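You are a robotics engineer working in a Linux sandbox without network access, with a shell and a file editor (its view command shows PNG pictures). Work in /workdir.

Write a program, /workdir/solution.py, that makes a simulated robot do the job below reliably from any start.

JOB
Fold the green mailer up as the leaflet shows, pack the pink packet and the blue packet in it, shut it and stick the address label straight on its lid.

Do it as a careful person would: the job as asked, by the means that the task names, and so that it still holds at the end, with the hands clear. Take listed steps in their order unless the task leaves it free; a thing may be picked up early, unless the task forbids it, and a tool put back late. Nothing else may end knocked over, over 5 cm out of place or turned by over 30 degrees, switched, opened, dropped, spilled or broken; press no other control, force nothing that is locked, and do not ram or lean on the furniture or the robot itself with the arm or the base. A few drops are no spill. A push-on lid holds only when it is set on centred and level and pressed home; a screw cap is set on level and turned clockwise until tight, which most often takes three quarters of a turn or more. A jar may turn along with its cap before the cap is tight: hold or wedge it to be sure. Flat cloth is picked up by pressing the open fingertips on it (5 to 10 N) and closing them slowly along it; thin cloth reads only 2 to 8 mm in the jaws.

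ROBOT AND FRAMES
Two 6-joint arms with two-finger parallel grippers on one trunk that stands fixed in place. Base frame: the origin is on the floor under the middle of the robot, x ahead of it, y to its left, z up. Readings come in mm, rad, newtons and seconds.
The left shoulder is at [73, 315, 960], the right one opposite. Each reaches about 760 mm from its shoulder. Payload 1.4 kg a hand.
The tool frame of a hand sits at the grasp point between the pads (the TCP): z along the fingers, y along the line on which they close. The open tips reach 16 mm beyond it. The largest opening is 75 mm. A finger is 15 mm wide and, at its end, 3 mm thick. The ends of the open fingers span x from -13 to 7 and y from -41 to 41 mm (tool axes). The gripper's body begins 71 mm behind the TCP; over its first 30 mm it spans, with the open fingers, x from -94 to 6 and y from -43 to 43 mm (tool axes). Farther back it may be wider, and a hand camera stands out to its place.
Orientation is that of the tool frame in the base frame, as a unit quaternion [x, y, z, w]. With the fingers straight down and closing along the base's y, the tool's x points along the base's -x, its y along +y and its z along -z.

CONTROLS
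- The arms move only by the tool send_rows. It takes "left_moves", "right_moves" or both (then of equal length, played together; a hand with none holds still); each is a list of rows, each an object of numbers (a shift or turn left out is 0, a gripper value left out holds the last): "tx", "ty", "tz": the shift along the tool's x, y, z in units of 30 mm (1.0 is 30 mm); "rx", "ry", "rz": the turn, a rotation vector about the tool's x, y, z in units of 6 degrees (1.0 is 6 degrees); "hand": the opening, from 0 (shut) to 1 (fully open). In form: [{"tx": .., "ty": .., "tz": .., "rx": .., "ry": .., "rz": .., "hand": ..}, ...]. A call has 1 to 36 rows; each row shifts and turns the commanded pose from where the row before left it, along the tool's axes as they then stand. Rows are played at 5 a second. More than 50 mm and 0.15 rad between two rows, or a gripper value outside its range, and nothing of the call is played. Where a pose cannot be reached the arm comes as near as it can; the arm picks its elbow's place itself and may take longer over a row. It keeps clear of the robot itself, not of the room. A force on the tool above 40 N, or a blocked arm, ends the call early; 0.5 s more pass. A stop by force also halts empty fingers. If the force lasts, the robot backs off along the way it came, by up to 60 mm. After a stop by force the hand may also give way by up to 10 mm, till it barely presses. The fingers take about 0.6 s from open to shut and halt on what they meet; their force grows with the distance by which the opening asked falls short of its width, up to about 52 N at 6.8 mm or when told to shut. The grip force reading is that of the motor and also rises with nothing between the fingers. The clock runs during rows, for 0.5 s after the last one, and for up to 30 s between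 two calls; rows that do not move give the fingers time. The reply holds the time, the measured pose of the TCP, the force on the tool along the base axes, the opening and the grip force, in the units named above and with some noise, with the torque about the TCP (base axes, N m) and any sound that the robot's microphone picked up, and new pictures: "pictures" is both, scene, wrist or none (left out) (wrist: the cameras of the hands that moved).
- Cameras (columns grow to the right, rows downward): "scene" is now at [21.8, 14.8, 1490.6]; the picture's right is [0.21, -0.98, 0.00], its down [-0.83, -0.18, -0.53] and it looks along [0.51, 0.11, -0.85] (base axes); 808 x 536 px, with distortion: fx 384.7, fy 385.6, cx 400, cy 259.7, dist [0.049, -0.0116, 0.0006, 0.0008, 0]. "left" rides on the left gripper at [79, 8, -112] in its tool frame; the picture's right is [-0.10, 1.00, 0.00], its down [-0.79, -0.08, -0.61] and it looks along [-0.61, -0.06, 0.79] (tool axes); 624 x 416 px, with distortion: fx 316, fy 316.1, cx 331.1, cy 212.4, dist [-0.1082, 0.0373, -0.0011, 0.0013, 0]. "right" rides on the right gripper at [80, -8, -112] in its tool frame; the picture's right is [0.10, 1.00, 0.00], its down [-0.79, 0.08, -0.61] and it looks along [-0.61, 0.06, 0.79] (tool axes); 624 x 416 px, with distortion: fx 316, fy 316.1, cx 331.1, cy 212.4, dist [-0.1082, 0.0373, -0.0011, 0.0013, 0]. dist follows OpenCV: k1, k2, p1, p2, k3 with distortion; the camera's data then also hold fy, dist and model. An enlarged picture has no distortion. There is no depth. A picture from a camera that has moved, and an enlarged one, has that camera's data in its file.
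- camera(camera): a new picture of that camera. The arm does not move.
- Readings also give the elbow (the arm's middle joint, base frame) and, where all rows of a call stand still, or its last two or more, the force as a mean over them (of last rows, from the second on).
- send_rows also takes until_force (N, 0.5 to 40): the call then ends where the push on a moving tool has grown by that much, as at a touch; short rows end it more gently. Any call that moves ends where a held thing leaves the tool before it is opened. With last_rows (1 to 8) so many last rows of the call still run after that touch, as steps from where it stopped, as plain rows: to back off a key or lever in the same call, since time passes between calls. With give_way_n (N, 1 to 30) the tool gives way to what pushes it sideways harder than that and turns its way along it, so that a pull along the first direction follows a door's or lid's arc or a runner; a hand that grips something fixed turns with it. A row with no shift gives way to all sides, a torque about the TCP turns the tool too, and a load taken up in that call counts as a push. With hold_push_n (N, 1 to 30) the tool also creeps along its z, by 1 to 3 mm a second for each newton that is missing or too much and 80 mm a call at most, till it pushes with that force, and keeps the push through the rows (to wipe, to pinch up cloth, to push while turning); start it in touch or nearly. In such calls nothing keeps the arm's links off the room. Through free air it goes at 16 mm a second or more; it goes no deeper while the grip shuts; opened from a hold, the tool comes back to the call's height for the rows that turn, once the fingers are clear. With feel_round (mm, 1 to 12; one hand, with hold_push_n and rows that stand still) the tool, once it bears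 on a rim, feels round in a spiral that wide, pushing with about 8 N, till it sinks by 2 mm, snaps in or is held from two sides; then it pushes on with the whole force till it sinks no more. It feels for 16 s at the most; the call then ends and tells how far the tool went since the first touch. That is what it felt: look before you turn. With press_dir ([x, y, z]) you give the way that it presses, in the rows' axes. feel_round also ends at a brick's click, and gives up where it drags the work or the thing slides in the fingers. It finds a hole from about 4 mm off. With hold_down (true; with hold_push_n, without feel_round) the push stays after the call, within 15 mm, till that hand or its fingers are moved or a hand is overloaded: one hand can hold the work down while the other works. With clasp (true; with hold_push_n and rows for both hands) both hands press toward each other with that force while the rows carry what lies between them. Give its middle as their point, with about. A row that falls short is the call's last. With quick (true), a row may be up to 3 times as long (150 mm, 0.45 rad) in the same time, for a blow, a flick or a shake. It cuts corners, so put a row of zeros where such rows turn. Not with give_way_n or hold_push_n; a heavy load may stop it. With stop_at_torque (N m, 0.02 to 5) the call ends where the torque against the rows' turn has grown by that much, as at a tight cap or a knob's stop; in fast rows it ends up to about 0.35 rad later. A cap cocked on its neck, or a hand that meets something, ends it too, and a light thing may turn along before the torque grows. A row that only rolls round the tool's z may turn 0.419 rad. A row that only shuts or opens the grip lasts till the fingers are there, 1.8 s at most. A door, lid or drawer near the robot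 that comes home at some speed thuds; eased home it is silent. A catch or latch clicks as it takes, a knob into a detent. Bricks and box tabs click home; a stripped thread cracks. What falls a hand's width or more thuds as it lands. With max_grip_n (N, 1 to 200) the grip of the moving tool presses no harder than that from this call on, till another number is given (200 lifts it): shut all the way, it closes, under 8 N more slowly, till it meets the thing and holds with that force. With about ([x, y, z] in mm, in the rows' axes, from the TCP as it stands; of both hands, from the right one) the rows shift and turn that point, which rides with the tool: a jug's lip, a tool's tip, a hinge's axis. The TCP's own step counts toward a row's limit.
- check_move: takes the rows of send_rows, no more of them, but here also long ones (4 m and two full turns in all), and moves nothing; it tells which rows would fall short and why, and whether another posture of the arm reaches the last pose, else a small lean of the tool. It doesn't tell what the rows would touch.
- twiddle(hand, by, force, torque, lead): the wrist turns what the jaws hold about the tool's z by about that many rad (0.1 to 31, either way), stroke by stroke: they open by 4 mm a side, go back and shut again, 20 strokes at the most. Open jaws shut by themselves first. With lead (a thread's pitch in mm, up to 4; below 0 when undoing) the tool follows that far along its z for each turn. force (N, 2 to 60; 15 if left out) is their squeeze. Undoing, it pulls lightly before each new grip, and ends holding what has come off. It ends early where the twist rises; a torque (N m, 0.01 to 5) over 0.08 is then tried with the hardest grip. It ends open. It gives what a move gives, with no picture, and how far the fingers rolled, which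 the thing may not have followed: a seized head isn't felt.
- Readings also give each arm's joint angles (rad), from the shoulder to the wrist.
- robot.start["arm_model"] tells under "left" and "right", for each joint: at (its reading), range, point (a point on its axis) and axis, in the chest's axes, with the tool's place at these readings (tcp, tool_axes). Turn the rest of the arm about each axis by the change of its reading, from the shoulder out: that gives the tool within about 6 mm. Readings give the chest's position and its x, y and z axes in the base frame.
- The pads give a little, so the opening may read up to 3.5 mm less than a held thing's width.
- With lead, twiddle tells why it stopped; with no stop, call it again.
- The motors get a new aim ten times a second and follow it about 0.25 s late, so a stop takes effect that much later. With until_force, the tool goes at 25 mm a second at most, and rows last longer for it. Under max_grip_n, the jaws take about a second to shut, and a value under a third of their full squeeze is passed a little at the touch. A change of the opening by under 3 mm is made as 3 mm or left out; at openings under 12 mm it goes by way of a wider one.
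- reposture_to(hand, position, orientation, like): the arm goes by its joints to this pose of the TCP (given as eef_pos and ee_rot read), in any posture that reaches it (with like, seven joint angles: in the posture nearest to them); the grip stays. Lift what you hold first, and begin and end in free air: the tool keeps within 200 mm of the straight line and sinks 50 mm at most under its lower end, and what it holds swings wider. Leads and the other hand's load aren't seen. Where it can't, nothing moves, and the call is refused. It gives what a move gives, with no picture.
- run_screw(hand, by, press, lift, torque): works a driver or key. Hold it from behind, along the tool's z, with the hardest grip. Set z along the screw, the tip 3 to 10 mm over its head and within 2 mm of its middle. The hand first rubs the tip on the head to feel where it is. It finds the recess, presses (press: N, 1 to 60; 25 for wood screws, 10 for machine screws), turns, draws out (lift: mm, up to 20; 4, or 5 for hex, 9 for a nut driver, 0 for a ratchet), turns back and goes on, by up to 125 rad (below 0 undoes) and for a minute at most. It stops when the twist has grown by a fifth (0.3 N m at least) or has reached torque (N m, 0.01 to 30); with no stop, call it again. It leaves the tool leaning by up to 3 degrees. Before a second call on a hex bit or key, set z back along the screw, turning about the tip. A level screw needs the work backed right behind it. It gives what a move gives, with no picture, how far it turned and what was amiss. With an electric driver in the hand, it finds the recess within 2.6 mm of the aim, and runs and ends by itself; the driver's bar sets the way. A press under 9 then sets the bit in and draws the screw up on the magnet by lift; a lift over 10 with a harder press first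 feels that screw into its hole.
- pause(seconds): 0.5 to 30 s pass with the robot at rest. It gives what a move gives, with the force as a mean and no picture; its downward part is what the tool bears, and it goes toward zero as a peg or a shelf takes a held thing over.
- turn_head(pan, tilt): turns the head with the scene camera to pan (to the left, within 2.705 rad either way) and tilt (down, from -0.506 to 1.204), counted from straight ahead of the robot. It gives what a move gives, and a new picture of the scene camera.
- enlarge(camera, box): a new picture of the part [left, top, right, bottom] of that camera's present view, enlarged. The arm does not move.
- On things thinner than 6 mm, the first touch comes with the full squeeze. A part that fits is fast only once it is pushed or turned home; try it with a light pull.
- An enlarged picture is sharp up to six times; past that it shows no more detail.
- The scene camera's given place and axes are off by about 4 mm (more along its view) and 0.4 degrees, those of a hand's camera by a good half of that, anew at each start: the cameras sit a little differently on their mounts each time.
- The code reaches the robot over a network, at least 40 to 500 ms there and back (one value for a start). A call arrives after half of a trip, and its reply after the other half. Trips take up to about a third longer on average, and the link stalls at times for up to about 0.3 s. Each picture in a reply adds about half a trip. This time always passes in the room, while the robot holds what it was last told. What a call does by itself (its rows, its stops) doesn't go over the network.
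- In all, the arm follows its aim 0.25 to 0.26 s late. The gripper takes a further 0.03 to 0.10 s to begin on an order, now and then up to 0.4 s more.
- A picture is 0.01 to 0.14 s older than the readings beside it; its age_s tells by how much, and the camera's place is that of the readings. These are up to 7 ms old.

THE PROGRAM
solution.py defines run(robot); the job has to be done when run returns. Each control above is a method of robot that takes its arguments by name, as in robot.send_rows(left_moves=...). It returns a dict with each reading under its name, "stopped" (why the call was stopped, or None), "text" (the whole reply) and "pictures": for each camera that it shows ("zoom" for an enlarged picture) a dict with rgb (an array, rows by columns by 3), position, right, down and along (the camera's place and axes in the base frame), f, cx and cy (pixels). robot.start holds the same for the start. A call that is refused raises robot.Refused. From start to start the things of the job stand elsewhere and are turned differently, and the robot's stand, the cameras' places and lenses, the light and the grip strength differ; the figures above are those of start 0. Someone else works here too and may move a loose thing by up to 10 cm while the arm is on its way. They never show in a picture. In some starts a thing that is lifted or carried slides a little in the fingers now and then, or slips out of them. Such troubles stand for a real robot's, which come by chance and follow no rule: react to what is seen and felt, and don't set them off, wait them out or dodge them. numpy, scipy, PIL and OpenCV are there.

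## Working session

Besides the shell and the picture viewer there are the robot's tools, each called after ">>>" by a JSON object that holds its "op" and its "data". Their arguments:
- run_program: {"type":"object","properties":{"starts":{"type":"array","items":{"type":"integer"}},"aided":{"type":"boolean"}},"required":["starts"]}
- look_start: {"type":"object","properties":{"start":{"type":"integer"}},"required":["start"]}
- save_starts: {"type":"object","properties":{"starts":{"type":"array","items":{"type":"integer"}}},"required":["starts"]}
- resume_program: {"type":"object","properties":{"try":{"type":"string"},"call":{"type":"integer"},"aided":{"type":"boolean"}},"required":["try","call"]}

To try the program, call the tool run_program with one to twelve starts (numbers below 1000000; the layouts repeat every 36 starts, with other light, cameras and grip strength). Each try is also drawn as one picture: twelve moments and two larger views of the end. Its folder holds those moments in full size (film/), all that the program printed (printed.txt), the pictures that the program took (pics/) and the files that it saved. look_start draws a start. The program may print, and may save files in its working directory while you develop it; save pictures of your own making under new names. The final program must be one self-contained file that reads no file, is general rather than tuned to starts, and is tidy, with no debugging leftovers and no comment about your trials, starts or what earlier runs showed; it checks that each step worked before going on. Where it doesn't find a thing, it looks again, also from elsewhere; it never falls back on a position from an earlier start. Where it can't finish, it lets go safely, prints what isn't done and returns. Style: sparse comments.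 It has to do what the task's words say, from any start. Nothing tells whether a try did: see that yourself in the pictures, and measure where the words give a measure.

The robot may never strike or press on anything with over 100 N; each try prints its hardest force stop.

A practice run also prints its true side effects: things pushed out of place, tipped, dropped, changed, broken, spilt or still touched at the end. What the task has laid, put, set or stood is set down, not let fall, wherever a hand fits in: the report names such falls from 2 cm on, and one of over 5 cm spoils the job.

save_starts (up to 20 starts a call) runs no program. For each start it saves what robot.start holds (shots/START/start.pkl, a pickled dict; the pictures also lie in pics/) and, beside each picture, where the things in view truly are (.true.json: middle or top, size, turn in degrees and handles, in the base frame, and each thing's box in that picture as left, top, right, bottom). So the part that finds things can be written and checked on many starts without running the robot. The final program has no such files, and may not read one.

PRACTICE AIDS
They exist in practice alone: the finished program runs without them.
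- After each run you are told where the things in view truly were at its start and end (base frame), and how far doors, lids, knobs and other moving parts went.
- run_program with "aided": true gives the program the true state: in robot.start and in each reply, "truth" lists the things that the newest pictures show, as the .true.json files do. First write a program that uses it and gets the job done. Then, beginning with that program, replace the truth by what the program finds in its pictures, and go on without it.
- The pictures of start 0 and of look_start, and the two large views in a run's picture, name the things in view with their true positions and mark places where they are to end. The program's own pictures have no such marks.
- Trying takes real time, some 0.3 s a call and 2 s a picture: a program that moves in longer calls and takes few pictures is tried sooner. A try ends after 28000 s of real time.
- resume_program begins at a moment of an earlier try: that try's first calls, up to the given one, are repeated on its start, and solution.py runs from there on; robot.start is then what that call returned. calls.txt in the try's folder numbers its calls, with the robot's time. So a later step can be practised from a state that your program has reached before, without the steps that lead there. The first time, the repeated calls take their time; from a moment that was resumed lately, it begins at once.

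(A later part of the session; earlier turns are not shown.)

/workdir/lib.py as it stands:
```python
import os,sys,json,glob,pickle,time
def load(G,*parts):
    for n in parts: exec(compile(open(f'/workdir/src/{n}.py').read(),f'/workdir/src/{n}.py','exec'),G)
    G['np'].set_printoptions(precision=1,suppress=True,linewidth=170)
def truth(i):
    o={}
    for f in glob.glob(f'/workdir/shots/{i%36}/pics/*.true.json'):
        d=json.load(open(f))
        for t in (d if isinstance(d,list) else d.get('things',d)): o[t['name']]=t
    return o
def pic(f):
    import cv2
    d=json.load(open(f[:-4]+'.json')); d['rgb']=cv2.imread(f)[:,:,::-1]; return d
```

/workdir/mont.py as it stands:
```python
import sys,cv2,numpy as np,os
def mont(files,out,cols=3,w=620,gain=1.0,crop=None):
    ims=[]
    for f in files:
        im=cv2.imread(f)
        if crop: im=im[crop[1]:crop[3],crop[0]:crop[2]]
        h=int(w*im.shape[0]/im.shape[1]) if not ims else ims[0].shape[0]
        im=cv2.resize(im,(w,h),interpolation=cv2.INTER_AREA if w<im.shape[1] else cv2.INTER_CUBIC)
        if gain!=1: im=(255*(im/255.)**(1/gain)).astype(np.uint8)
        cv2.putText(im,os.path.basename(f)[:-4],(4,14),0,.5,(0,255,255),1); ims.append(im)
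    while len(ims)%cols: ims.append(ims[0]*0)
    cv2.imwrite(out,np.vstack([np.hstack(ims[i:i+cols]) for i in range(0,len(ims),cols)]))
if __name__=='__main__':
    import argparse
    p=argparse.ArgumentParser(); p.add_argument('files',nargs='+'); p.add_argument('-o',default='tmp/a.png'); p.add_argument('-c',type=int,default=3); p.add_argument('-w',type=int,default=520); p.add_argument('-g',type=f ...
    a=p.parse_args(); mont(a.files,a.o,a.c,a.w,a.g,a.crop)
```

```bash
cd /workdir; cat src/mover.py src/plan.py src/shape.py
```

```text
class Mover(Body):
    """Moves the hands among the things on the table."""

    def __init__(self, robot):
        super().__init__(robot)
        self.place, self.angles, self.table, self.room = np.eye(4), dict.fromkeys(PANELS, 0.0), None, None
        self.loose, self.others, self.cramped = {}, [], Counter()

    def furnish(self, *without):
        loose = [apply(T, SOLIDS[name]) for name, T in self.loose.items() if name not in without]
        self.room = Shape(*TRUNK.solids, *(apply(self.table, wall) for wall in WALLS), *loose, *self.others, pitch=2000)

    def on_table(self, points):
        """How far the points lie behind the table's front edge."""
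        return apply(inverse(self.table), points)[..., 0] + DEPTH

    def hand(self, side):
        return self.right if side > 0 else self.left

    def stage(self, hands, angles=None, place=None):
        return Stage(hands, self.place if place is None else place, {**self.angles, **(angles or {})})

    def best(self, make, ranges, others=(), ways=((),)):
        """The room that the best of the ways leaves, and that way (a tuple of first arguments for make) with its settings."""
        found = []
        for way in ways:
            settings, least = choose(partial(make, *way), self.room, ranges, others)
            found.append((least, [*way, *settings]))
            if least > 6:
                break
        return max(found, key=lambda f: f[0], default=(-math.inf, []))

    def approved(self, what, make, least, settings):
        self.planned(what, make, settings)
        if least < -4 - 2 * min(3, self.cramped[what]):
            self.cramped[what] += 1
            raise NoRoom(f"there is no room to {what}")
        return settings

    def plan(self, what, make, *choices, **more):
        return self.approved(what, make, *self.best(make, *choices, **more))

    def resting(self, arm):
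        wall = 300 - apply(inverse(self.table), [290, 300, TABLE])[1]
        return Touch(posed(attitude(-15 * arm.side, 20), [290, min(420 * arm.side, wall - 125), 1040]))

    def rest(self, *arms):
        for arm in arms or self.arms:
            if gap(arm.goal, self.resting(arm).pose)[0] > 15:
                self.travel(arm, self.resting(arm))
                self.noted("rest", arm)
                self.relax(arm)

    def route(self, arm, touch, wanted):
        """Joint positions by which the arm gets to the pose, as clear of everything as may be."""
        other = self.hand(arm.side)
        opening = max(touch.opening, arm.grip * WIDEST)

        def spare(q):
            hands = {arm: Touch(arm.true_pose(q), opening), other: Touch(other.goal, other.grip * WIDEST)}
            found = margins(self.stage(hands), self.room)
            return np.array([found["hands"]] + [found[f"{arm.name} {name}"] for name in ("trunk", "table", "room", "fingers", "card")])

        def lack(q):
            T = arm.true_pose(q)
            needed = np.min([least - 2 + 0.2 * gap(T, end)[0] for least, end in zip(given, ends)], axis=0)
            return np.maximum(np.minimum(needed, wanted) - spare(q), 0) @ [1, 0.5, 1, 2, 0.5, 1]

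        ends = [arm.goal, touch.pose]
        poses = [shifted(T, d) for T in ends for k in (50, 120, 200) for d in (k * UP, -k * T[:3, 2], k * unit([-0.3, arm.side, 1]))]
        poses += [shifted(blend(*ends, 0.5), [x, y * arm.side, z]) for x, y, z in ((0, 0, 120), (0, 120, 80), (-80, 60, 160))]
        nodes = [arm.aim, arm.solve(touch.pose)] + [q for q in map(arm.solve, poses + [self.resting(arm).pose]) if arm.at_ease(q, 0.03)]
        given = [spare(q) for q in nodes[:2]]
        cost = np.linalg.norm((np.array(nodes)[:, None] - nodes) * [2, 2, 2, 1, 1, 1], axis=2) + 0.05
        tried = set()
        while True:
            before, way = dijkstra(cost, indices=0, return_predecessors=True)[1], [1]
            while way[0]:
                way.insert(0, before[way[0]])
            new = [leg for leg in zip(way, way[1:]) if leg not in tried]
            if not new:
                self.noted("route", arm, sum(cost[leg] for leg in zip(way, way[1:])), way)
                return [nodes[i] for i in way]
            for i, j in new:
                along = np.linspace(nodes[i], nodes[j], int(cost[i, j] / 0.09) + 3)
                cost[i, j] = cost[j, i] = cost[i, j] + (max(map(lack, along)) / 5) ** 2
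                tried |= {(i, j), (j, i)}

    def travel(self, arm, touch, clearance=24.0):
        way = self.route(arm, touch, clearance)
        path = [q for start, end in zip(way, way[1:]) for q in self.sweep(arm, start, end)]
        grips = np.where(np.arange(len(path)) < len(path) // 2, arm.grip, touch.opening / WIDEST)
        if not self.play({arm: arm.check(path)}, {arm: grips}, {arm: np.zeros((len(path), 6))}):
            raise Failed(f"the {arm.name} arm was stopped on its way")

    def glide(self, *steps, step=15.0, rows=1, pace=1, **options):
        """Take the hands through these touches in straight lines, with their forces and openings."""
        arms = list(steps[0])
        paths, grips, leads = ({arm: [] for arm in arms} for _ in range(3))
        last = {arm: (arm.goal, arm.grip, arm.lead) for arm in arms}
        for hands in steps:
            sizes = [gap(last[arm][0], hands[arm].pose) for arm in arms]
            jaws = max(abs(t.opening - last[arm][1] * WIDEST) * t.force.any() for arm, t in hands.items())
            n = max(rows, *(math.ceil(max(d / step, a / 0.1, jaws / 6) / pace) for d, a in sizes))
            for arm in arms:
                touch, (T, grip, lead) = hands[arm], last[arm]
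                last[arm] = touch.pose, touch.opening / WIDEST, arm.lean(arm.solve(touch.pose), touch.force, touch.at)
                for s in np.arange(1, n + 1) / n:
                    paths[arm] += arm.check([arm.solve(blend(T, touch.pose, s))])
                    grips[arm].append(min(1.0, max(0.0, grip + s * (last[arm][1] - grip))))
                    leads[arm].append(lead + s * (last[arm][2] - lead))
        if not self.play(paths, grips, leads, pace, **options):
            raise Failed("a hand was stopped")

    def guide(self, steps, limit=5.0, give=5.0, astray=math.inf, optional=0):
        """Take the hands through these touches, pressing harder or less as they lag or run ahead; the last may be optional."""
        slip = {arm: np.zeros(3) for arm in steps[0]}
        extra = {arm: np.zeros(3) for arm in steps[0]}
        sent = []
        for hands, left in zip(steps, range(len(steps))[::-1]):
            for attempt in range(3 if left else 6):
                sent.append({arm: t._replace(pose=shifted(t.pose, slip[arm] @ t.axes), force=t.force + extra[arm] @ t.axes)
                             for arm, t in hands.items()})
                try:
                    self.glide(sent[-1], rows=1 if attempt else 2)
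                except Failed:
                    if left >= optional:
                        raise
                    return self.glide(sent[-max(3, attempt + 2)], rows=3)
                lags = []
                for arm, t in hands.items():
                    miss, free = t.axes @ (apply(t.pose, t.at) - apply(arm.pose, t.at)), t.axes[:t.free]
                    lag = miss[:t.free] + slip[arm][:t.free]
                    slip[arm][t.free:] = np.clip(-miss[t.free:], -give, give)
                    more = 0.8 * np.linalg.solve(free @ arm.give(t.at) @ free.T + np.eye(t.free), lag) + 0.04 * lag
                    extra[arm][:t.free] = np.clip(extra[arm][:t.free] + more, -limit, limit)
                    lags.append(np.linalg.norm(lag))
                    self.trace(arm, t, miss, extra[arm])
                    if abs(miss[1]) > astray and left >= optional:
                        raise Failed("a finger strays on the card")
                if max(lags) < (4 if left else 2):
                    break
            if max(lags) > 15 and left >= optional:
                raise Failed("the card does not follow the hand")

    def approach(self, arm, touch, away, check=None):
        """Bring the hand to the touch from that far away, without its force."""
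        self.travel(arm, backed(touch, away))
        if check:
            check()
        self.glide(*[{arm: backed(touch, (left + 4 * touch.force.any()) * unit(away))} for left in (9, 4, 0)])
        self.settle(arm, tries=2)

    def press(self, hands, away=45 * UP):
        (arm, touch), = hands.items()
        self.approach(arm, touch, away)
        self.glide({arm: touch}, rows=4)

    def leave(self, arm, away, opening=None):
        touch = Touch(arm.goal, arm.grip * WIDEST)
        steps = [touch, touch] if arm.lead.any() else []
        if opening is not None:
            touch = touch._replace(opening=opening)
            steps += [touch] * 3
        least = min(0, margins(self.stage({arm: touch}), self.room)[arm.name + " room"] - 4)
        for shift in strung(NONE, away, 20)[1:]:
            spare, q = margins(self.stage({arm: backed(touch, shift)}), self.room), arm.solve(shifted(touch.pose, shift))
            if spare[arm.name + " trunk"] < -8 or spare[arm.name + " room"] < least or arm.slack(q) < -0.02:
                break
            steps.append(backed(touch, shift))
        self.glide(*[{arm: t} for t in steps or [touch]], step=20)

    def withdraw(self, *arms):
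        """Let go, draw the fingers out and go to rest, as far as each of these can be done."""
        busy = [arm for arm in arms if gap(arm.goal, self.resting(arm).pose)[0] > 15]
        for arm in sorted(busy, key=lambda arm: -arm.pose[2, 3]):
            with suppress(Failed, self.robot.Refused):
                self.relax(arm)
                gripped = arm.opening > 1
                away = np.maximum(-90 * arm.pose[:3, 2], [-90, -90, -10])
                self.leave(arm, away, min(WIDEST, arm.opening + gripped * (22 if away[2] > 45 else 55)))
        for arm in busy:
            with suppress(Failed, self.robot.Refused):
                self.travel(arm, self.resting(arm)._replace(opening=arm.grip * WIDEST))
                self.relax(arm)
# A hand's part in a step: it exerts force at its point `at` and may touch the panels `on` or the card within `near` of it.
# It is kept on course along the first `free` of its axes and follows the card along the others.
Touch = namedtuple("Touch", "pose opening force at on axes free near", defaults=(0.0, NONE, TIP, (), np.eye(3), 0, 0))
Stage = namedtuple("Stage", "hands place angles")
RANDOM = np.random.default_rng(0)


def turn(axis, degrees):
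    return rot_exp(math.radians(degrees) * unit(axis))


def tipped(point, axis, degrees):
    return nudge(np.r_[NONE, math.radians(degrees) * unit(axis)], np.array(point, float))


def leaning(right, back, spin, side=1):
    """Fingers down in the mailer's axes, the wrist leaning right and back, the camera spun from the front to the right."""
    down = np.array([[0.0, -1, 0], [-1, 0, 0], [0, 0, -1]])
    return rot_y(math.radians(side * right)) @ rot_x(-math.radians(back)) @ rot_z(math.radians(side * spin)) @ down


def posed(R, point, at=TIP):
    return frame(R, np.asarray(point, float) - R @ at)


def backed(touch, shift, **changes):
    return touch._replace(**{"pose": shifted(touch.pose, shift), "force": NONE, "free": 0, **changes})


def carried(touch, move):
    return touch._replace(pose=move @ touch.pose, force=move[:3, :3] @ touch.force, axes=touch.axes @ move[:3, :3].T)


def limbs(arm, q):
    """The hand's pose and points along the arm."""
    T, joints = arm.links(q + arm.offset)
    _, elbow, wrist, knuckle = apply(arm.base, joints)
    return arm.base @ T, np.array([knuckle, wrist, 0.75 * wrist + 0.25 * elbow, (wrist + elbow) / 2, elbow])


def apart(one, two):
    spare = [np.linalg.norm(one[2][:, None] - two[2], axis=2).min() - 145]
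    for (shape, T, _), (other, U, limb) in ((one, two), (two, one)):
        spare += [shape.distances(apply(inverse(T) @ U, other.points)).min() - 15, shape.distances(apply(inverse(T), limb)).min() - 70]
    return min(spare)


def margins(stage, room):
    """Spare distances (mm) from joint limits, the table, the room, the card and the other hand."""
    angles = tuple(stage.angles.items())
    card = apply(stage.place, card_points(angles))
    out = {"card room": room.distances(card[::2])[len(TRUNK.solids):].min() + 8, "card table": card[:, 2].min() - TABLE + 20}
    real, sent = [], []
    for arm, touch in stage.hands.items():
        q, shape, back = arm.solve(touch.pose), hand_shape(4 * round(touch.opening / 4)), inverse(touch.pose)
        reached, limb = limbs(arm, q)
        points = apply(touch.pose, shape.points)
        pressed = q + arm.lean(q, touch.force, touch.at) if touch.force.any() else q
        slack = 100 * min(arm.slack(q), arm.slack(pressed))
        stretch = min(arm.stretch(q), arm.stretch(pressed) + 3) - (gap(reached, touch.pose)[0] if arm.stretch(q) < 0.7 else 0)
        command, joints = arm.links(pressed)
        near = shape.distances(apply(back, card))
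        if touch.on or touch.near:
            others = apply(back @ stage.place, card_points(angles, touch.on))
            near[:2] = shape.distances(others[((others - touch.at) ** 2).sum(1) > touch.near ** 2])[:2]
        out[arm.name + " joints"] = min(2 * slack, slack * math.sin(q[4]), 100 * math.sin(q[4]) - 17, stretch - 6)
        out[arm.name + " trunk"] = min(TRUNK.distances(apply(command, shape.points)).min() - 17, TRUNK.distances(joints[2:]).min() - 62)
        out[arm.name + " table"] = points[shape.points[:, 2] < -45, 2].min() - TABLE - 8
        motor = limb[1] + 28 * np.array([math.sin(q[0]), arm.side * math.cos(q[0]), 0])
        out[arm.name + " room"] = min(room.distances(points).min(), room.distances(np.r_[limb, [motor]]).min() - 55)
        out[arm.name + " fingers"] = 2 * near[:2].min()
        out[arm.name + " card"] = min(near[2:].min(), np.linalg.norm(card[::6, None] - limb, axis=2).min() - 45)
        real.append((shape, touch.pose, limb))
        sent.append(real[-1] if pressed is q else (shape, *limbs(arm, pressed)))
    if len(real) == 2:
        out["hands"] = apart(*real)
        out["commands"] = apart(*sent) + 5 if any(t.force.any() for t in stage.hands.values()) else out["hands"] + 5
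    return out


def choose(make, room, ranges, others=(), wanted=15.0, tries=4):
    """The settings, each given as (liked, low, high), that leave the most room in the stages that make(*settings) gives."""
    liked, low, high = np.array(ranges, float).T
    span = high - low

    def spare(x):
        return np.array([m for stage in make(*(low + (x - 1) * span)) for m in margins(stage, room).values()])

    def misfit(x):
        lack = np.maximum(wanted - spare(x), 0)
        return np.r_[lack * np.sqrt(1 + np.minimum(lack, 2 * wanted) / 4), 12 * (x - 1 - (liked - low) / span)]

    starts = [1 + (np.array(guess) - low) / span for guess in (liked, *others)]
    best = None
    for i in range(len(starts) + tries - 1):
        x = starts[i] if i < len(starts) else min(1 + RANDOM.random((15, len(span))), key=lambda x: (misfit(x) ** 2).sum())
        fit = least_squares(misfit, np.clip(x, 1.001, 1.999), bounds=(1, 2), diff_step=0.004, max_nfev=20, ftol=0.02, xtol=0.003)
        if best is None or fit.cost < best.cost:
            best, least = fit, spare(fit.x).min()
        if least > wanted / 2:
            break
    return low + (best.x - 1) * span, least
def block(x, y, z):
    return np.array([[a, b, c] for a in x for b in y for c in z], float)


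def strung(p, q, pitch):
    return np.linspace(p, q, int(np.linalg.norm(np.subtract(q, p)) / pitch) + 2)


def thinned(points, pitch):
    return points[np.sort(np.unique((points / pitch).round(), axis=0, return_index=True)[1])]


class Shape:
    """Convex solids, known by their faces and by points along their edges."""

    def __init__(self, *solids, pitch=22.0):
        self.solids = solids
        hulls = [ConvexHull(corners) for corners in solids]
        faces = [np.unique(hull.equations.round(4), axis=0) for hull in hulls]
        self.faces = np.concatenate(faces)
        self.ends = np.cumsum([0] + [len(f) for f in faces])
        edges = [strung(*hull.points[[s[i], s[i - 1]]], pitch) for hull in hulls for s in hull.simplices for i in range(3)]
        self.points = np.concatenate([*solids, thinned(np.concatenate(edges), pitch)])

    def distances(self, points):
        """Each solid's distance from the nearest of the points."""
        heights = self.faces[:, :3] @ points.T + self.faces[:, 3:]
        return np.array([heights[a:b].max(0).min() for a, b in zip(self.ends, self.ends[1:])])


FINGER = np.r_[block((-5, 6.5), (0, 2.5), [14.5]), block((-89, 24), (0, 30), [-50]), block((-89, 10), (0, 30), [-70])]
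HAND_BODY = [block((-94, 8), (-43, 43), (-101, -71)), block((-76, -12), (-32, 32), (-200, -100)),
             block((62, 102), (-26, 26), (-135, -100)), block((-10, 70), (-8, 8), (-140, -125))]
TRUNK = Shape(block((-100, 150), (-425, 425), (0, 855)), block((-100, 100), (-350, 350), (855, 1010)), pitch=2000)
DEPTH = 620
WALLS = [block((3, 400), (-2000, 400), (-700, 1500)), block((-1500, 400), (3, 400), (-700, 1500))]
PACKET = block((-41, 41), (-25, 25), (-9, 9))
LABEL = block((-50, 50), (-46, 46), (-0.5, 0))
SOLIDS = {"pink": PACKET, "blue": PACKET, "label": block((-50, 50), (-48, 46), (-40, 8)), "feeder": block((-64, 64), (-22, 100), (-110, 0))}


@lru_cache(None)
def hand_shape(opening):
    finger = FINGER + [0, opening / 2, 0]
    return Shape(finger, finger * [1, -1, 1], *HAND_BODY)


def panel_points(outline, pitch=7.0):
    outline = np.array(outline, np.float32)
    (u0, v0), (u1, v1) = outline.min(0), outline.max(0)
    inner = [(u, v) for u in np.arange(u0, u1, 3 * pitch) for v in np.arange(v0, v1, 3 * pitch)
             if cv2.pointPolygonTest(outline, (float(u), float(v)), False) > 0]
    rim = np.concatenate([strung(p, q, pitch)[1:] for p, q in zip(outline, np.roll(outline, 1, 0))])
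    points = np.r_[rim, np.reshape(inner, (-1, 2))]
    return np.c_[points, np.full(len(points), CARD / 2)]


PANEL_POINTS = {name: panel_points(panel[3]) for name, panel in PANELS.items()}


@lru_cache(256)
def card_points(angles, without=()):
    return np.concatenate([apply(T, PANEL_POINTS[name]) for name, T in folded(dict(angles)).items() if name not in without])
```

```bash
cd /workdir && sed -n 282,300p runs/103_start394/calls.txt | cut -c1-200; ls runs/103_start394 | head -30; cat dry.py
```

```text
282 685.3 s enlarge
283 696.0 s send_rows
284 698.9 s send_rows
285 700.6 s send_rows
286 701.7 s send_rows
287 702.8 s send_rows
288 704.1 s send_rows
289 705.2 s send_rows
290 706.2 s send_rows
291 707.5 s send_rows
292 707.9 s enlarge
293 709.3 s reposture_to
294 711.8 s send_rows
295 713.0 s reposture_to
296 715.5 s send_rows
297 719.8 s send_rows
298 720.9 s reposture_to
299 730.0 s send_rows
300 732.9 s send_rows
calls.txt
ck_0.pkl
ck_1.pkl
ck_10.pkl
ck_11.pkl
ck_12.pkl
ck_13.pkl
ck_2.pkl
ck_3.pkl
ck_4.pkl
ck_5.pkl
ck_6.pkl
ck_7.pkl
ck_8.pkl
ck_9.pkl
film
film.png
log.txt
pics
printed.txt
s000_look.jpg
s001_find.jpg
s002_find.jpg
s003_find.jpg
s004_sighting.jpg
s005_sighting.jpg
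s006_sighting.jpg
s007_sighting.jpg
s008_sighting.jpg
s009_sighting.jpg
"""dry.py LAYOUT [words]: runs the job on a kinematic stand-in; draws the planned stages whose title has one of the words."""
import sys,pickle,os,time
os.environ['OMP_NUM_THREADS']=os.environ['OPENBLAS_NUM_THREADS']='1'
sys.path.insert(0,'/workdir')
from lib import load,truth
load(globals(),*'core blank shape plan sight mover survey pack arrange fold lid label main dev3'.split())
cv2.setNumThreads(1)
RESUME={}; UNTIL=os.environ.get('UNTIL'); LIMIT=1e9; DRY=True; log=print; SHOTS=[]; WORDS=sys.argv[2:]
def draw(b,st,tag):
    polys=[]
    for n,T in folded(st.angles).items():
        o=np.array(PANELS[n][3],float); polys.append((apply(st.place@T,np.c_[o,np.full(len(o),1.5)]),(70,170,70)))
    sol=[(apply(t.pose,V),(200,140,90) if a.side>0 else (90,140,220)) for a,t in st.hands.items() for V in hand_shape(t.opening).solids]+[(V,(170,170,170)) for V in b.room.solids[4:] if V[:,2].max()<900]
    for V,col in sol:
        h=ConvexHull(V)
        for s,e in zip(h.simplices,h.equations): polys.append((V[s],tuple(float(c*(.65+.35*e[:3]@[-.4,.3,.85])) for c in col)))
    ims=[]; u=unit(st.place[:3,0]*[1,1,0]); v=np.cross(UP,u)
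    for right,up in((u,v),(u,UP),(v,UP)):
        near=np.cross(right,up); im=np.full((250,310,3),245,np.uint8); c=st.place[:3,3]+30*v+[0,0,110]
        for V,col in sorted(polys,key=lambda p:(p[0]@near).mean()):
            p=np.c_[155+(V-c)@right*.6,150-(V-c)@up*.6].round().astype(np.int32); cv2.fillPoly(im,[p],col)
            if len(V)>3: cv2.polylines(im,[p],True,(0,70,0),1)
        ims.append(im)
    cv2.putText(ims[0],tag,(4,16),0,.5,(0,0,0)); SHOTS.append(np.vstack(ims))
def drawn(b,what,stages):
    if any(w in what for w in WORDS):
        for st in stages: draw(b,st,what)
ROWS=[0]
class Any(float):
    def __lt__(a,b): return b not in(55,1)
    def __ge__(a,b): return False
    def __gt__(a,b): return True
def play(self,paths,grips=None,leads=None,pace=1,**o):
    st=self.parted(paths,grips or{},leads or{},pace); n=len(next(iter(st.values()))); ROWS[0]+=n*.2+.8; pace>1 and print("  quick rows",n)
    for a in paths:
        if self.sightings:
            w={}
            for i,(q,g,lead) in enumerate(st[a]):
                o=self.hand(a.side); op=(a.grip if g is None else g)*WIDEST; m=margins(self.stage({a:Touch(a.true_pose(q),op),o:Touch(o.true_pose(st[o][i][0]) if o in st else o.goal,o.grip*WIDEST)}),self.room)
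                C,J=a.links(q+lead+LAG*a.way); m['cmd']=min(TRUNK.distances(apply(C,hand_shape(4*round(op/4)).points)).min()-14,TRUNK.distances(J[2:]).min()-58)
                P=apply(a.true_pose(q),hand_shape(4*round(op/4)).points); fixed=[k for k,V in enumerate(self.room.solids) if k>1 and V[:,2].max()>775]
                m['fixed']=min(self.room.distances(P)[fixed].min(),self.room.distances(limbs(a,q)[1])[fixed].min()-45)-4; m['table']=m[a.name+' table']; m['hands']+=3
                for k in('cmd','fixed','table','hands'):
                    if m[k]<min(float(os.environ.get('NEAR',0)),w.get(k,[99])[0]): w[k]=(round(m[k]),i+1)
            if w: print('  NEAR',a.name,w,len(st[a]),' '.join(f'{f.name}:{f.lineno}' for f in traceback.extract_stack()[2:-1]))
        for r in self.rows(a,st[a]):
            d=30*np.linalg.norm([r['tx'],r['ty'],r['tz']]); t=np.radians(6)*np.linalg.norm([r['rx'],r['ry'],r['rz']])
            if d>49 or t>.147: print('ROW TOO LONG',d,t)
        a.q=a.aim+FLEX*a.lead/(1/STIFFNESS+FLEX); a.opening=Any(); a.read=a.links(a.q)[0]
    return True
class Fake:
    class Refused(Exception): pass
    def __init__(s,i): s.start=pickle.load(open(f'/workdir/shots/{i%36}/start.pkl','rb'))
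    def __getattr__(s,n): return lambda **k:s.start if n!="pause" else {"text":""}
def calibrate(b):
    t=truth(LAYOUT); P=lambda n,z:frame(turn(UP,t[n]['yaw']),[*t[n]['centre'][:2],z])
    b.table=pickle.load(open('/workdir/tmp/tables.pkl','rb'))[LAYOUT]
    b.place=P('green mailer',740); b.loose={c:P(c+' packet',749) for c in PACKETS if c+' packet' in t}
    for c in PACKETS: b.loose.setdefault(c,b.table@frame(None,[-400-100*(c=='pink'),-120,9]))
    b.loose['label']=b.loose['feeder']=P('address label',815) if 'address label' in t else b.table@frame(turn(UP,-90),[-330,-900,75])
    if not all(n in t for n in('address label','pink packet','blue packet')): print('GUESSED',[n for n in('address label','pink packet','blue packet') if n not in t])
    b.table=pickle.load(open('/workdir/tmp/tables.pkl','rb'))[LAYOUT]
    tall=lambda x,y:apply(b.table,np.r_[block((x,-25),y,(-50,0)),block((x+70,45),y,[270])])
    b.others=[tall(-215,(-535 if LAYOUT==10 else -455,-25)),tall(-220,(-1500,-1160)),apply(b.table,block((-420,-320),(-1200,-1070),(-50,35)))]
    b.furnish(); b.sightings=[1]
    for a in b.arms: b.play({a:[a.solve(b.resting(a).pose)]})
    print('table',mine(b.table),{n:mine(T) for n,T in b.loose.items() if n!='label'})
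Body.clicks=property(lambda s:2,lambda s,v:None); Body.play=play; Body.relax=Body.settle=lambda *a,**k:None; Mover.drawn=drawn; Surveyor.calibrate=calibrate
Mover.trace=Mover.snap=Surveyor.glance=Surveyor.adjust=Surveyor.hand_view=lambda *a,**k:None
def look(b,*c): b.place=lying(*bearings(b.place))
Surveyor.look=look; Surveyor.find=lambda b,n:b.loose[n]
_w=wooden; wooden=lambda c,w:_w(c,w)&(c.shape[1]>30); Surveyor.view_round=lambda b,*a:b.wide
fit_card=lambda v,p,a,*_:Fit(p,a,0,99,0,0); Surveyor.card_view=lambda b,p:setattr(b,'seen',0)
match=lambda v,c,pose,*a:(pose,1)
Labeller.label_at=lambda b,g:g if b.label_laid or not b.label_hold else None
_noted=noted
Mover.noted=lambda b,what,*a:None if what=='hover' else _noted(b,what,*a)
checkpoint=lambda b,n:print('==',n,mine(b.place),'%.0f s cpu %.0f'%(ROWS[0],time.process_time()))
def fail(b,what,*a):
    if what=='failed' and not os.environ.get('GO') and not (RAKED and RAKED.pop()): raise Until(str(a[0])+' '+' '.join(f'{f.name}:{f.lineno}' for f in traceback.extract_tb(a[0].__traceback__)[1:]))
    if what not in('hover','glance','lid off'): _noted(b,what,*a)
Mover.noted=fail
_rake=Carrier.rake
def rake(b,c):
    _rake(b,c); T=b.loose[c]; b.loose[c]=shifted(T,60*unit([400,max(260,240+b.place[1,3]),T[2,3]]-T[:3,3])); b.furnish(); RAKED.append(1)
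Carrier.rake=rake; RAKED=[]
if __name__=='__main__':
    CK=sys.argv[1].split(':'); LAYOUT=int(CK[len(CK)>1])
    if len(CK)>1: checkpoint=lambda b,n,N=[0],c=checkpoint:(c(b,n),N.append(0),len(N)>2+int(os.environ.get('MORE',0)) and sys.exit())
    try: b=restore(Fake(LAYOUT),f'/workdir/runs/{int(CK[0]):03d}_start{CK[1]}/ck_{CK[2]}.pkl') if len(CK)>1 else Worker(Fake(LAYOUT)); b.work(); print('DONE %.0f s cpu %.0f'%(ROWS[0],time.process_time()))
    except Until as e: print('STOPPED',e)
    finally:
        if SHOTS: cv2.imwrite('/workdir/tmp/a.png',np.hstack(SHOTS[-5:]))
```

```bash
cd /workdir && ls runs/103_start394/ | grep -E "s05[0-3]"; python3 mont.py runs/103_start394/s051* runs/103_start394/s052* runs/103_start394/s053* -c 3 -w 560; cp tmp/a.png tmp/b.png; timeout 250 python3 dry.py 103:394:7 ear 2>&1 | tail; cat src/dev3.py | cut -c1-260
```

```text
s050_look.jpg
s051_glance.jpg
s052_failed.jpg
s053_look.jpg
== fold the right back ear [387, 2, 740] -86 0 s cpu 0
  elsewhere fold an ear -2.0 2.0 [ 7. 46. 25.]
  plan move the box [1, 0, 0, 0, 0, 0] {}
  plan fold an ear [41, -34, -29, -3, 22, 28, -3, 98] {'right fingers': (3, 0)}
== fold the right front ear [376, 46, 740] -65 59 s cpu 14
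import os, pickle, sys, io, zlib, time, glob, traceback
np.set_printoptions(precision=1, suppress=True, linewidth=190)
QUIET=0; STEPSNAP=0; LOG=None; DRY=False; T0=time.time(); NSNAP=[0]; TRUTH={}
def log(*a):
    global LOG
    LOG = LOG or open('log.txt', 'w'); _print(*a, file=LOG, flush=True)
_print=print
NAMES={'front wall':'front','back wall':'back','lid':'lid','tuck flap':'tuck'}
for _w,_s in(('right',1),('left',-1)):
    for _a,_b in(('front ear',)*2,('back ear',)*2,('lid wing','wing'),('outer wall','outer'),('wall top','top'),('inner wall','inner')): NAMES[f'{_w} {_a}']=(_b,_s)
def short(k): return k if isinstance(k,str) else 'LR'[k[1]>0]+''.join(w[0] for w in k[0].split())
def true_angles(): return {v:TRUTH['green mailer '+k]['now'] for k,v in NAMES.items() if 'green mailer '+k in TRUTH}
def where(n):
    t=TRUTH.get(n); return f"{[round(c) for c in t['centre']]} {t['yaw']:.0f}"+(f" tilt {t['tilt']}" if t.get('tilt') else '') if t else '-'
def mine(T): return f"{[round(c) for c in T[:3,3]]} {heading(T):.0f}"
def told(est=None):
    o=[]
    for k,v in sorted(true_angles().items(),key=lambda kv:short(kv[0])):
        off=est is not None and abs(est[k]-v)>3.5
        if off or abs(v)>1.5 and abs(v-90)>3: o.append(('%s=%.1f' if k[0]=='wing' else '%s=%.0f')%(short(k),v)+('(%.0f)'%est[k] if off else ''))
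    return ' '.join(o)
def save(tag,rgb,pts=()):
    im=np.nan_to_num(rgb)[:,:,::-1].astype(np.uint8).copy()
    for p in pts: cv2.circle(im,tuple(int(round(k)) for k in p),1,(0,0,255))
    cv2.imwrite(f's{NSNAP[0]:03d}_{tag}.jpg',im); NSNAP[0]+=1; return 's%03d'%(NSNAP[0]-1)
def snap(b,tag,cam='scene'):
    if QUIET and tag not in('failed','done'): return
    if cam=='scene':
        x,y=b.wide.project(apply(b.place,[0,20,50])); r=b.robot.enlarge(camera=cam,box=[int(x-150),int(y-110),int(x+150),int(y+90)]); cam='zoom'
    else: r=b.robot.camera(camera=cam)
    log('*',save(tag,r['pictures'][cam]['rgb']),tag,where('green mailer'),told(),'open',[a.opening for a in b.arms]); return r
def trace(b,arm,t,miss,extra): log('    ',arm.name[0],'miss',miss,'F',t.axes@t.force,'extra',extra[:t.free],'read',-t.axes@arm.force); STEPSNAP and b.snap('g',arm.name)
def worst(make,settings,room):
    w={}
    for i,st in enumerate(make(*settings)):
        for k,v in margins(st,room).items():
            if v<float(os.environ.get("SHOW",6)) and v<w.get(k,(99,))[0]: w[k]=(round(v),i)
    return w
def planned(b,what,make,s):
    if not len(s): return
    w=worst(make,s,b.room); log('  plan',what,np.array(s).round().astype(int).tolist(),w); b.drawn(what,make(*s))
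    for a in b.arms:
        m,i=w.get(a.name+' joints',(9,0))
        if m<0: log('    joints',a.name,np.round(a.solve(make(*s)[i].hands[a].pose),2).tolist())
class Until(BaseException): pass
def noted(b,what,*a):
    if what=='route':
        if a[1]>12: log('  route',a[0].name,'%.0f'%a[1],[int(i) for i in a[2]])
    elif what=='rest':
        d=gap(a[0].read,a[0].links(a[0].aim)[0])
        if d[0]>8 or d[1]>0.03: log('  REST OFF',a[0].name,'%.0f %.1f'%(d[0],np.degrees(d[1])))
    elif what in('find','hover'):
        n,v,T,sc=a; k=n.split()[0]; log(' ',what,save(what,v.rgb,v.project(apply(T,Shape(SOLIDS[k],pitch=8).points))),n,mine(T),'%.2f'%sc,'true',where('address label' if k=='label' else k+' packet'))
    elif what in('look','glance'):
        v,F=a; log(' ',what,save(what,v.rgb,v.project(contour(v.eye,F.place,F.angles)[0])),F.agreed,F.missed,mine(F.place),'true',where('green mailer'),told(F.angles))
    elif what=='sighting':
        v,F=a; d=gap(F.place,b.place); log('     sight',save(what,v.rgb,v.project(contour(v.eye,F.place,F.angles)[0])),F.agreed,F.missed,'%.1f %.1f'%(d[0],np.degrees(d[1])))
    elif what=='adjusted': r=a[0][len(b.errors):].reshape(-1,6); log('  adjusted max %.1f'%np.abs(b.errors).max(),'rms',np.sqrt((r**2).mean(1)))
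    elif what=='course': log('  course',[(round(c),[bearings(p).round().astype(int).tolist() for p in ps]) for c,_,ps in sorted(a[0],key=lambda f:f[0])][:1])
    elif what=='failed': log('FAILED',a[0],'' if isinstance(a[0],Failed) else 'CRASH '+traceback.format_exc()[-900:]); b.snap('failed')
    elif what=='step':
        b.nstep=getattr(b,'nstep',-1)+1; checkpoint(b,a[0])
        if UNTIL and UNTIL in a[0]: raise Until
    else: log(' ',what,*[np.round(x) if not isinstance(x,str) else x for x in a])
Mover.snap=snap; Mover.trace=trace; Mover.planned=planned; Mover.noted=noted; Mover.drawn=lambda *a:None
_take=Body.take
def take(self,reply):
    odd=[l for l in reply['text'].split('\n') if not l.startswith(('t:','left_','right_','chest','head pan','taken','stops so far')) and not('joints allow' in l and '[0.0, 0.0]' not in l and '[0.0, -0.0]' not in l) and 'times;' not in l]
    if odd and reply.get('t'): log('!!',reply.get('t'),' | '.join(odd)[:300])
    r=_take(self,reply)
    if reply.get('t') and max(np.linalg.norm(a.force) for a in self.arms)>27: log('FF',reply['t'],*['%.0f %s'%(np.linalg.norm(a.force),a.force.round()) for a in self.arms],[f.name for f in traceback.extract_stack() if f.name not in('take','play','glide','<modu
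    return r
Body.take=take
class Counted:
    def __init__(self,robot,n=0): self._r,self._n=robot,n; self.start,self.Refused=robot.start,robot.Refused
    def __getattr__(self,name):
        f=getattr(self._r,name)
        def call(**k):
            if os.path.exists('/workdir/tmp/STOP') or time.time()-T0>LIMIT: raise Until
            self._n+=1; r=f(**k)
            if r.get('pictures') and r.get('truth'): TRUTH.clear(); TRUTH.update({t['name']:t for t in r['truth']})
            return r
        return call
class _P(pickle.Pickler):
    def persistent_id(self,o):
        if isinstance(o,Counted): return 'robot'
        if isinstance(o,type) and globals().get(o.__name__) is o and o.__module__ in(Body.__module__,Touch.__module__): return o.__name__
def checkpoint(b,name):
    f=io.BytesIO(); keep=b.reply,b.wide.rgb; b.reply={k:v for k,v in b.reply.items() if k!='pictures'}; b.seen=None; b.wide.rgb=np.zeros(b.wide.rgb.shape,bool)
    _P(f).dump(b); b.reply,b.wide.rgb=keep
    pickle.dump((b.robot._n,zlib.compress(f.getvalue())),open(f'ck_{b.nstep}.pkl','wb'))
    log('==',b.nstep,name,'| call',b.robot._n,'t',b.reply.get('t'),'real %.0f cpu %.0f'%(time.time()-T0,time.process_time()))
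def restore(robot,path):
    n,blob=pickle.load(open(path,'rb')); robot=Counted(robot,n)
    class U(pickle.Unpickler):
        def persistent_load(self,k): return robot if k=='robot' else globals()[k]
    b=U(io.BytesIO(zlib.decompress(blob))).load(); b.nstep-=1; b.tries=Counter(); b.cramped=Counter(); b.furnish(); return b
def fix(b): pass
def run(robot):
    globals().update(print=lambda *a:None,T0=time.time())
    try:
        if RESUME:
            S=os.getcwd().split('start')[1]; r,k=RESUME.get(S) or RESUME['']; b=restore(robot,glob.glob(f'/workdir/runs/{r:03d}_start{S}/ck_{k}.pkl')[0]); fix(b)
        else: b=Worker(Counted(robot))
        b.work(); log('DONE t',b.reply.get('t'),'real %.0f cpu %.0f'%(time.time()-T0,time.process_time())); b.snap('done'); log(*[n+' '+where(n) for n in('address label','pink packet','blue packet')])
    except Until: log('UNTIL')
    except Failed as e: log('GAVE UP',e)
    except Exception: log('CRASH',traceback.format_exc()[-1500:])
    if not DRY: robot.turn_head(pan=2.5,tilt=0)
```

View /workdir/tmp/b.png

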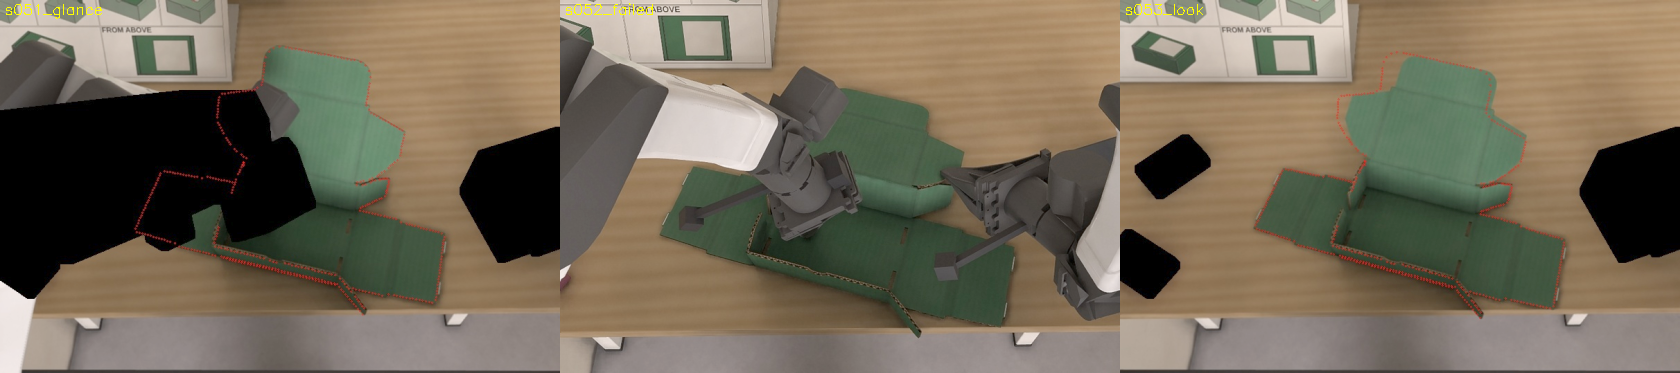

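```bash
cd /workdir && cat ck.py; grep -h "route" runs/10[0-3]_start*/log.txt | awk '{print $2, int($3/5)*5}' | sort | uniq -c | sort -k2,2 -k3,3n; for f in runs/10[0-3]_start*/log.txt runs/09[56]_start*/log.txt; do awk -v f=$f '/^==/{s=$0} /route/{ if ($3>=12) print f, substr(s,1,40), $0}' $f; done | sed 's/runs.//; s/.log.txt//' | awk '{$1="";$2="";$3=""; print}' | sed 's/|.*route/ route/; s/\[.*//' | awk '{n=$NF; $NF=""; a[$0]=a[$0]" "n} END{for(k in a) print k, a[k]}' | sort | cut -c1-220
```

```text
"""exec-able: B(run,start,ck) gives the worker of a checkpoint"""
import sys,os; sys.path.insert(0,'/workdir')
os.environ['OMP_NUM_THREADS']=os.environ['OPENBLAS_NUM_THREADS']='1'
from lib import load,truth,pic
load(globals(),*'core blank shape plan sight mover survey pack arrange fold lid label main dev3'.split())
log=print; UNTIL=None; LIMIT=1e9
class _R: start=None; Refused=Exception
def B(run,start,ck): return restore(_R(),f'/workdir/runs/{run:03d}_start{start}/ck_{ck}.pkl')
def zoom_of(run,start,snap):
    """the program's picture that a snap was drawn on"""
    import glob
    d=f'/workdir/runs/{run:03d}_start{start}'; s=cv2.imread(glob.glob(f'{d}/s{snap:03d}_*')[0]); best=None
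    from PIL import Image
    for f in sorted(glob.glob(d+'/pics/*.png')):
        if Image.open(f).size==s.shape[1::-1]:
            e=np.abs(cv2.GaussianBlur(cv2.imread(f),(0,0),.7)[::3,::3].astype(int)-s[::3,::3]).mean()
            if best is None or e<best[0]: best=e,f
    return pic(best[1])
def overlay(v,place,angles,k=1):
    im=cv2.resize(np.nan_to_num(v.rgb)[:,:,::-1].astype(np.uint8),None,fx=k,fy=k); P,N,_=contour(v.eye,place,angles); o,px=v.edges(P,N,7)
    for p,ok in zip(v.project(P),np.abs(o)<4.3*px): cv2.circle(im,tuple(int(round((c+.5)*k-.5)) for c in p),1,(255,255,0) if ok else (0,0,255),-1)
    q=v.project(P)*k; a,b=np.maximum(q.min(0)-25,0).astype(int),(q.max(0)+25).astype(int); return im[a[1]:b[1],a[0]:b[0]]
def side_by_side(*ims):
    h=max(i.shape[0] for i in ims); cv2.imwrite('/workdir/tmp/a.png',np.hstack([np.pad(i,((0,h-i.shape[0]),(0,4),(0,0))) for i in ims]))
def hand_pic(b,arm,run,start,snap):
    """a hand's picture as a View; sets the arm's joints from it"""
    p=zoom_of(run,start,snap); s=pickle.load(open(f'/workdir/shots/{start%36}/start.pkl','rb')); n=arm.name
    cam=inverse(frame(Rotation.from_quat(s[n+'_ee_rot']).as_matrix(),s[n+'_eef_pos']))@View(s['pictures'][n],np.eye(4)).pose
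    arm.read=View(p,np.eye(4)).pose@inverse(cam); arm.q=arm.aim=arm.joints_for(arm.read); arm.lead=np.zeros(6)
    return View(p,arm.pose@arm.mount@inverse(arm.read))
      2 left 10
      3 left 15
      1 left 20
      3 left 30
      1 left 35
      1 left 40
      2 left 45
      1 left 50
      1 left 70
      1 right 10
      3 right 15
      1 right 25
      1 right 30
      1 right 65
fold the left front ear route left   34
fold the right back ear route right   15 24
lock the left side route left   54 47 38 16 22 40 19 17 38 28 58 41
pack the blue packet route left   70 72
pack the pink packet route left   14 16 48
raise the back wall route left   13 34
stick the label on route right   65 15 16 16 17 18 17 16
take the label route right   31 12 26 12 22 23
tuck the lid in route left   34 46
```

```bash
cd /workdir && cat src/sight.py | sed -n 1,170p
```

```text
def tint(rgb, colour):
    """Above zero where a pixel has the colour."""
    r, g, b = np.moveaxis(rgb, -1, 0)
    excess, least = {"green": (g - np.maximum(r, b), 0.11), "blue": (b - np.maximum(r, g), 0.16),
                     "pink": (np.minimum((r + b) / 2 - g, r - b), 0.13)}[colour]
    return excess / ((r + g + b) / 3 + 15) - least


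class Chart:
    """A level grid of points, to which pictures are mapped."""

    def __init__(self, low, high, pitch, height=TABLE):
        self.low, self.pitch, self.height = np.array(low[:2], float), pitch, height
        x, y = np.meshgrid(*(np.arange(a, b, pitch) for a, b in zip(self.low, high)))
        self.points = np.dstack([x, y, np.full(x.shape, height)])

    def cells(self, points):
        return (np.asarray(points)[..., :2] - self.low) / self.pitch

    def shadow(self, solids, eye):
        """The cells that these convex solids hide from the eye."""
        mask = np.zeros(self.points.shape[:2], np.uint8)
        for points in solids:
            cast = eye + (points - eye) * (self.height - eye[2]) / np.minimum(points[:, 2:] - eye[2], -1)
            cv2.fillConvexPoly(mask, cv2.convexHull((8 * self.cells(cast)).astype(np.int32)), 1, shift=3)
        return mask > 0

    def patches(self, mask, least):
        """The points of each connected patch of at least that area, the largest first."""
        _, index = cv2.connectedComponents(mask.astype(np.uint8), connectivity=4)
        areas = np.bincount(index.ravel()) * self.pitch ** 2
        return [self.points[index == i, :2].astype(np.float32) for i in np.argsort(-areas) if i and areas[i] > least]


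class View:
    """A picture with the pose of its camera."""

    def __init__(self, picture, correction):
        axes = Rotation.from_matrix(np.transpose([picture[axis] for axis in ("right", "down", "along")])).as_matrix()
        self.pose = correction @ frame(axes, picture["position"])
        self.eye = self.pose[:3, 3]
        self.focus, self.centre = np.array([picture["f"], picture.get("fy", picture["f"])]), (picture["cx"], picture["cy"])
        self.lens = picture.get("dist", np.zeros(5))
        self.rgb = cv2.GaussianBlur(np.float32(picture["rgb"]), (0, 0), 0.7)

    def project(self, points):
        local = apply(inverse(self.pose), points)
        x, y = np.moveaxis(np.clip(local[..., :2] / np.maximum(local[..., 2:], 1), -1.5, 1.5), -1, 0)
        r, (k1, k2, p1, p2) = x * x + y * y, self.lens[:4]
        scale = 1 + r * (k1 + k2 * r) + 2 * (p1 * y + p2 * x)
        return np.float32(np.stack([x * scale + p2 * r, y * scale + p1 * r], -1) * self.focus + self.centre)

    def sample(self, points):
        """The colours at a grid of points; not a number where they are hidden or out of view."""
        return cv2.remap(self.rgb, self.project(points), None, cv2.INTER_LINEAR, borderValue=[np.nan] * 3)

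    def covered(self, solids):
        mask = np.zeros(self.rgb.shape[:2], np.uint8)
        for points in solids:
            if ((points - self.eye) @ self.pose[:3, 2]).min() > 30:
                cv2.fillConvexPoly(mask, cv2.convexHull(self.project(points).astype(np.int32)), 1)
        return cv2.dilate(mask, np.ones((11, 11))) > 0

    def hide(self, solids):
        self.rgb[self.covered(solids)] = np.nan

    @cached_property
    def green(self):
        return tint(self.rgb, "green") > 0

    def pixel_size(self, points):
        return (points - self.eye) @ self.pose[:3, 2] / self.focus[0]

    def edges(self, points, normals, reach):
        """How far along each normal the green ends, sought within `reach` steps, and the length of a step there."""
        pixel = np.maximum(self.pixel_size(points), 0.8)
        steps = np.arange(-reach, reach + 1.0)
        green = tint(self.sample(points[:, None] + (normals * pixel[:, None])[:, None] * steps[:, None]), "green")
        inner, outer = green[:, :-1], green[:, 1:]
        found = np.where((inner > 0) & (outer <= 0), steps[:-1] + inner / np.maximum(inner - outer, 1e-6), np.inf)
        return found[np.arange(len(found)), np.abs(found).argmin(1)] * pixel, pixel


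def panel_rim(name):
    """Points round a panel, the way out at each, and whether the edge is a cut one."""
    outline = np.array(PANELS[name][3], np.float32)
    sense = np.sign(cv2.contourArea(outline, True))
    rim = [(*point, *unit([q[1] - p[1], p[0] - q[0]]) * sense)
           for p, q in zip(outline, np.roll(outline, -1, 0)) for point in strung(p, q, 4.5)[1:-1]]
    points, out = np.hsplit(np.array(rim), 2)
    cut = [all(cv2.pointPolygonTest(np.float32(panel[3]), tuple(p), False) < 0 for panel in PANELS.values()) for p in points + out]
    return np.c_[points, np.zeros(len(rim))], np.c_[out, np.zeros(len(rim))], np.array(cut)


RIMS = {name: panel_rim(name) for name in PANELS}
BOUNDS = {name: ConvexHull(panel[3]).equations for name, panel in PANELS.items()}


def hangs_from(name, crease):
    return name is not None and (name == crease or hangs_from(PANELS[name][0], crease))


def card_solids(place, angles):
    return [apply(place @ T, [(u, v, CARD / 2) for u, v in PANELS[name][3]]) for name, T in folded(angles).items()]


def first_hit(eye, points, poses):
    """Where the ray to each point meets the card, as a share of the way to the point."""
    nearest = np.full(len(points), np.inf)
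    for name, T in poses.items():
        start = apply(inverse(T), eye)
        rays = apply(inverse(T), points) - start
        share = (CARD * (start[2] > 0) - start[2]) / rays[:, 2]
        inside = ((start + share[:, None] * rays)[:, :2] @ BOUNDS[name][:, :2].T + BOUNDS[name][:, 2]).max(1) < 0.3
        nearest = np.where(inside & (share > 0), np.minimum(nearest, share), nearest)
    return nearest


def contour(eye, place, angles):
    """Where the eye sees the green of the card end: the points, their normals and their panels' numbers."""
    poses, rows = {name: place @ T for name, T in folded(angles).items()}, []
    for number, (name, T) in enumerate(poses.items()):
        points, out, cut = RIMS[name]
        points, out = apply(T, points + CARD * UP * (apply(inverse(T), eye)[2] > 0)), out @ T[:3, :3].T
        rays = unit(points - eye)
        across = np.cross(rays, np.cross(T[:3, 2], out))
        normals = unit(across)
        facing = (normals * out).sum(1) * (np.linalg.norm(across, axis=1) > 0.5)
        brown = cut & ((rays * out).sum(1) < -0.7)
        rows.append(np.c_[points, normals * np.sign(facing)[:, None], brown, np.full(len(cut), number)][np.abs(facing) > 0.06])
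    rows = np.concatenate(rows)
    behind = first_hit(eye, rows[:, :3] + 3.5 * rows[:, 3:6], poses)
    rows = rows[np.isinf(behind) | ((rows[:, 6] > 0) & (behind > 1.01))]
    return rows[:, :3], rows[:, 3:6], rows[:, 7].astype(int)


def match(view, clues, pose, yaws, reach, pitch):
    """The pose near this one, turned by one of the yaws, in which each clue's solids cover the most evidence; and its score."""
    corners = apply(pose, np.concatenate([solid for _, solids in clues for solid in solids]))
    middle, radius = pose[:3, 3], np.linalg.norm(corners - pose[:3, 3], axis=1).max() + np.ptp(corners[:, 2])
    wide, close = (Chart(middle - r, middle + r, pitch, middle[2]) for r in (radius + reach, radius))
    colours = view.sample(wide.points)
    seen = [cv2.GaussianBlur(np.float32(evidence(colours)) * np.isfinite(colours[..., 0]), (0, 0), 1.5) for evidence, _ in clues]
    found = []
    for yaw in yaws:
        turned = tipped(middle, UP, yaw) @ pose
        masks = np.float32([close.shadow([apply(turned, solid) for solid in solids], view.eye) for _, solids in clues])
        _, score, _, cell = cv2.minMaxLoc(sum(cv2.matchTemplate(*pair, cv2.TM_CCORR) for pair in zip(seen, masks)))
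        found.append((score, shifted(turned, [*(pitch * np.array(cell) - reach), 0]), score / masks.sum()))
    return max(found, key=lambda f: f[0])[1:]


def locate(view, place, angles, yaws, reach):
    return match(view, [(lambda rgb: 2 * (tint(rgb, "green") > 0) - 1, card_solids(np.eye(4), angles))], place, yaws, reach, 4)[0]


# `agreed` and `missed` count the visible points of the contour that do and do not lie on an edge in the picture;
# `stray` is the green area (cm2) that the fit leaves unexplained.
Fit = namedtuple("Fit", "place angles information agreed missed stray")


def fit_card(view, place, angles, pivot=None):
    """Fit the place and the angles of the loose creases; with a pivot the card may also leave the table."""
    loose = [name for name, angle in angles.items() if angle % 90]
    hangs = np.array([[hangs_from(name, crease) for crease in loose] for name in PANELS])
    lying = 1e-5 if pivot is None else 1
    prior = np.r_[30, 30, 30 * lying, 0.2 * lying, 0.2 * lying, 0.2, [0.08] * len(loose)] ** -2.0
    middle, angles, total = place[:3, 3] if pivot is None else pivot, dict(angles), np.zeros(len(prior))
    for reach in (30, 24, 18, 13, 9, 7, 7) + (() if pivot is None else (5, 4, 4)):
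        points, normals, panels = contour(view.eye, place, angles)
```

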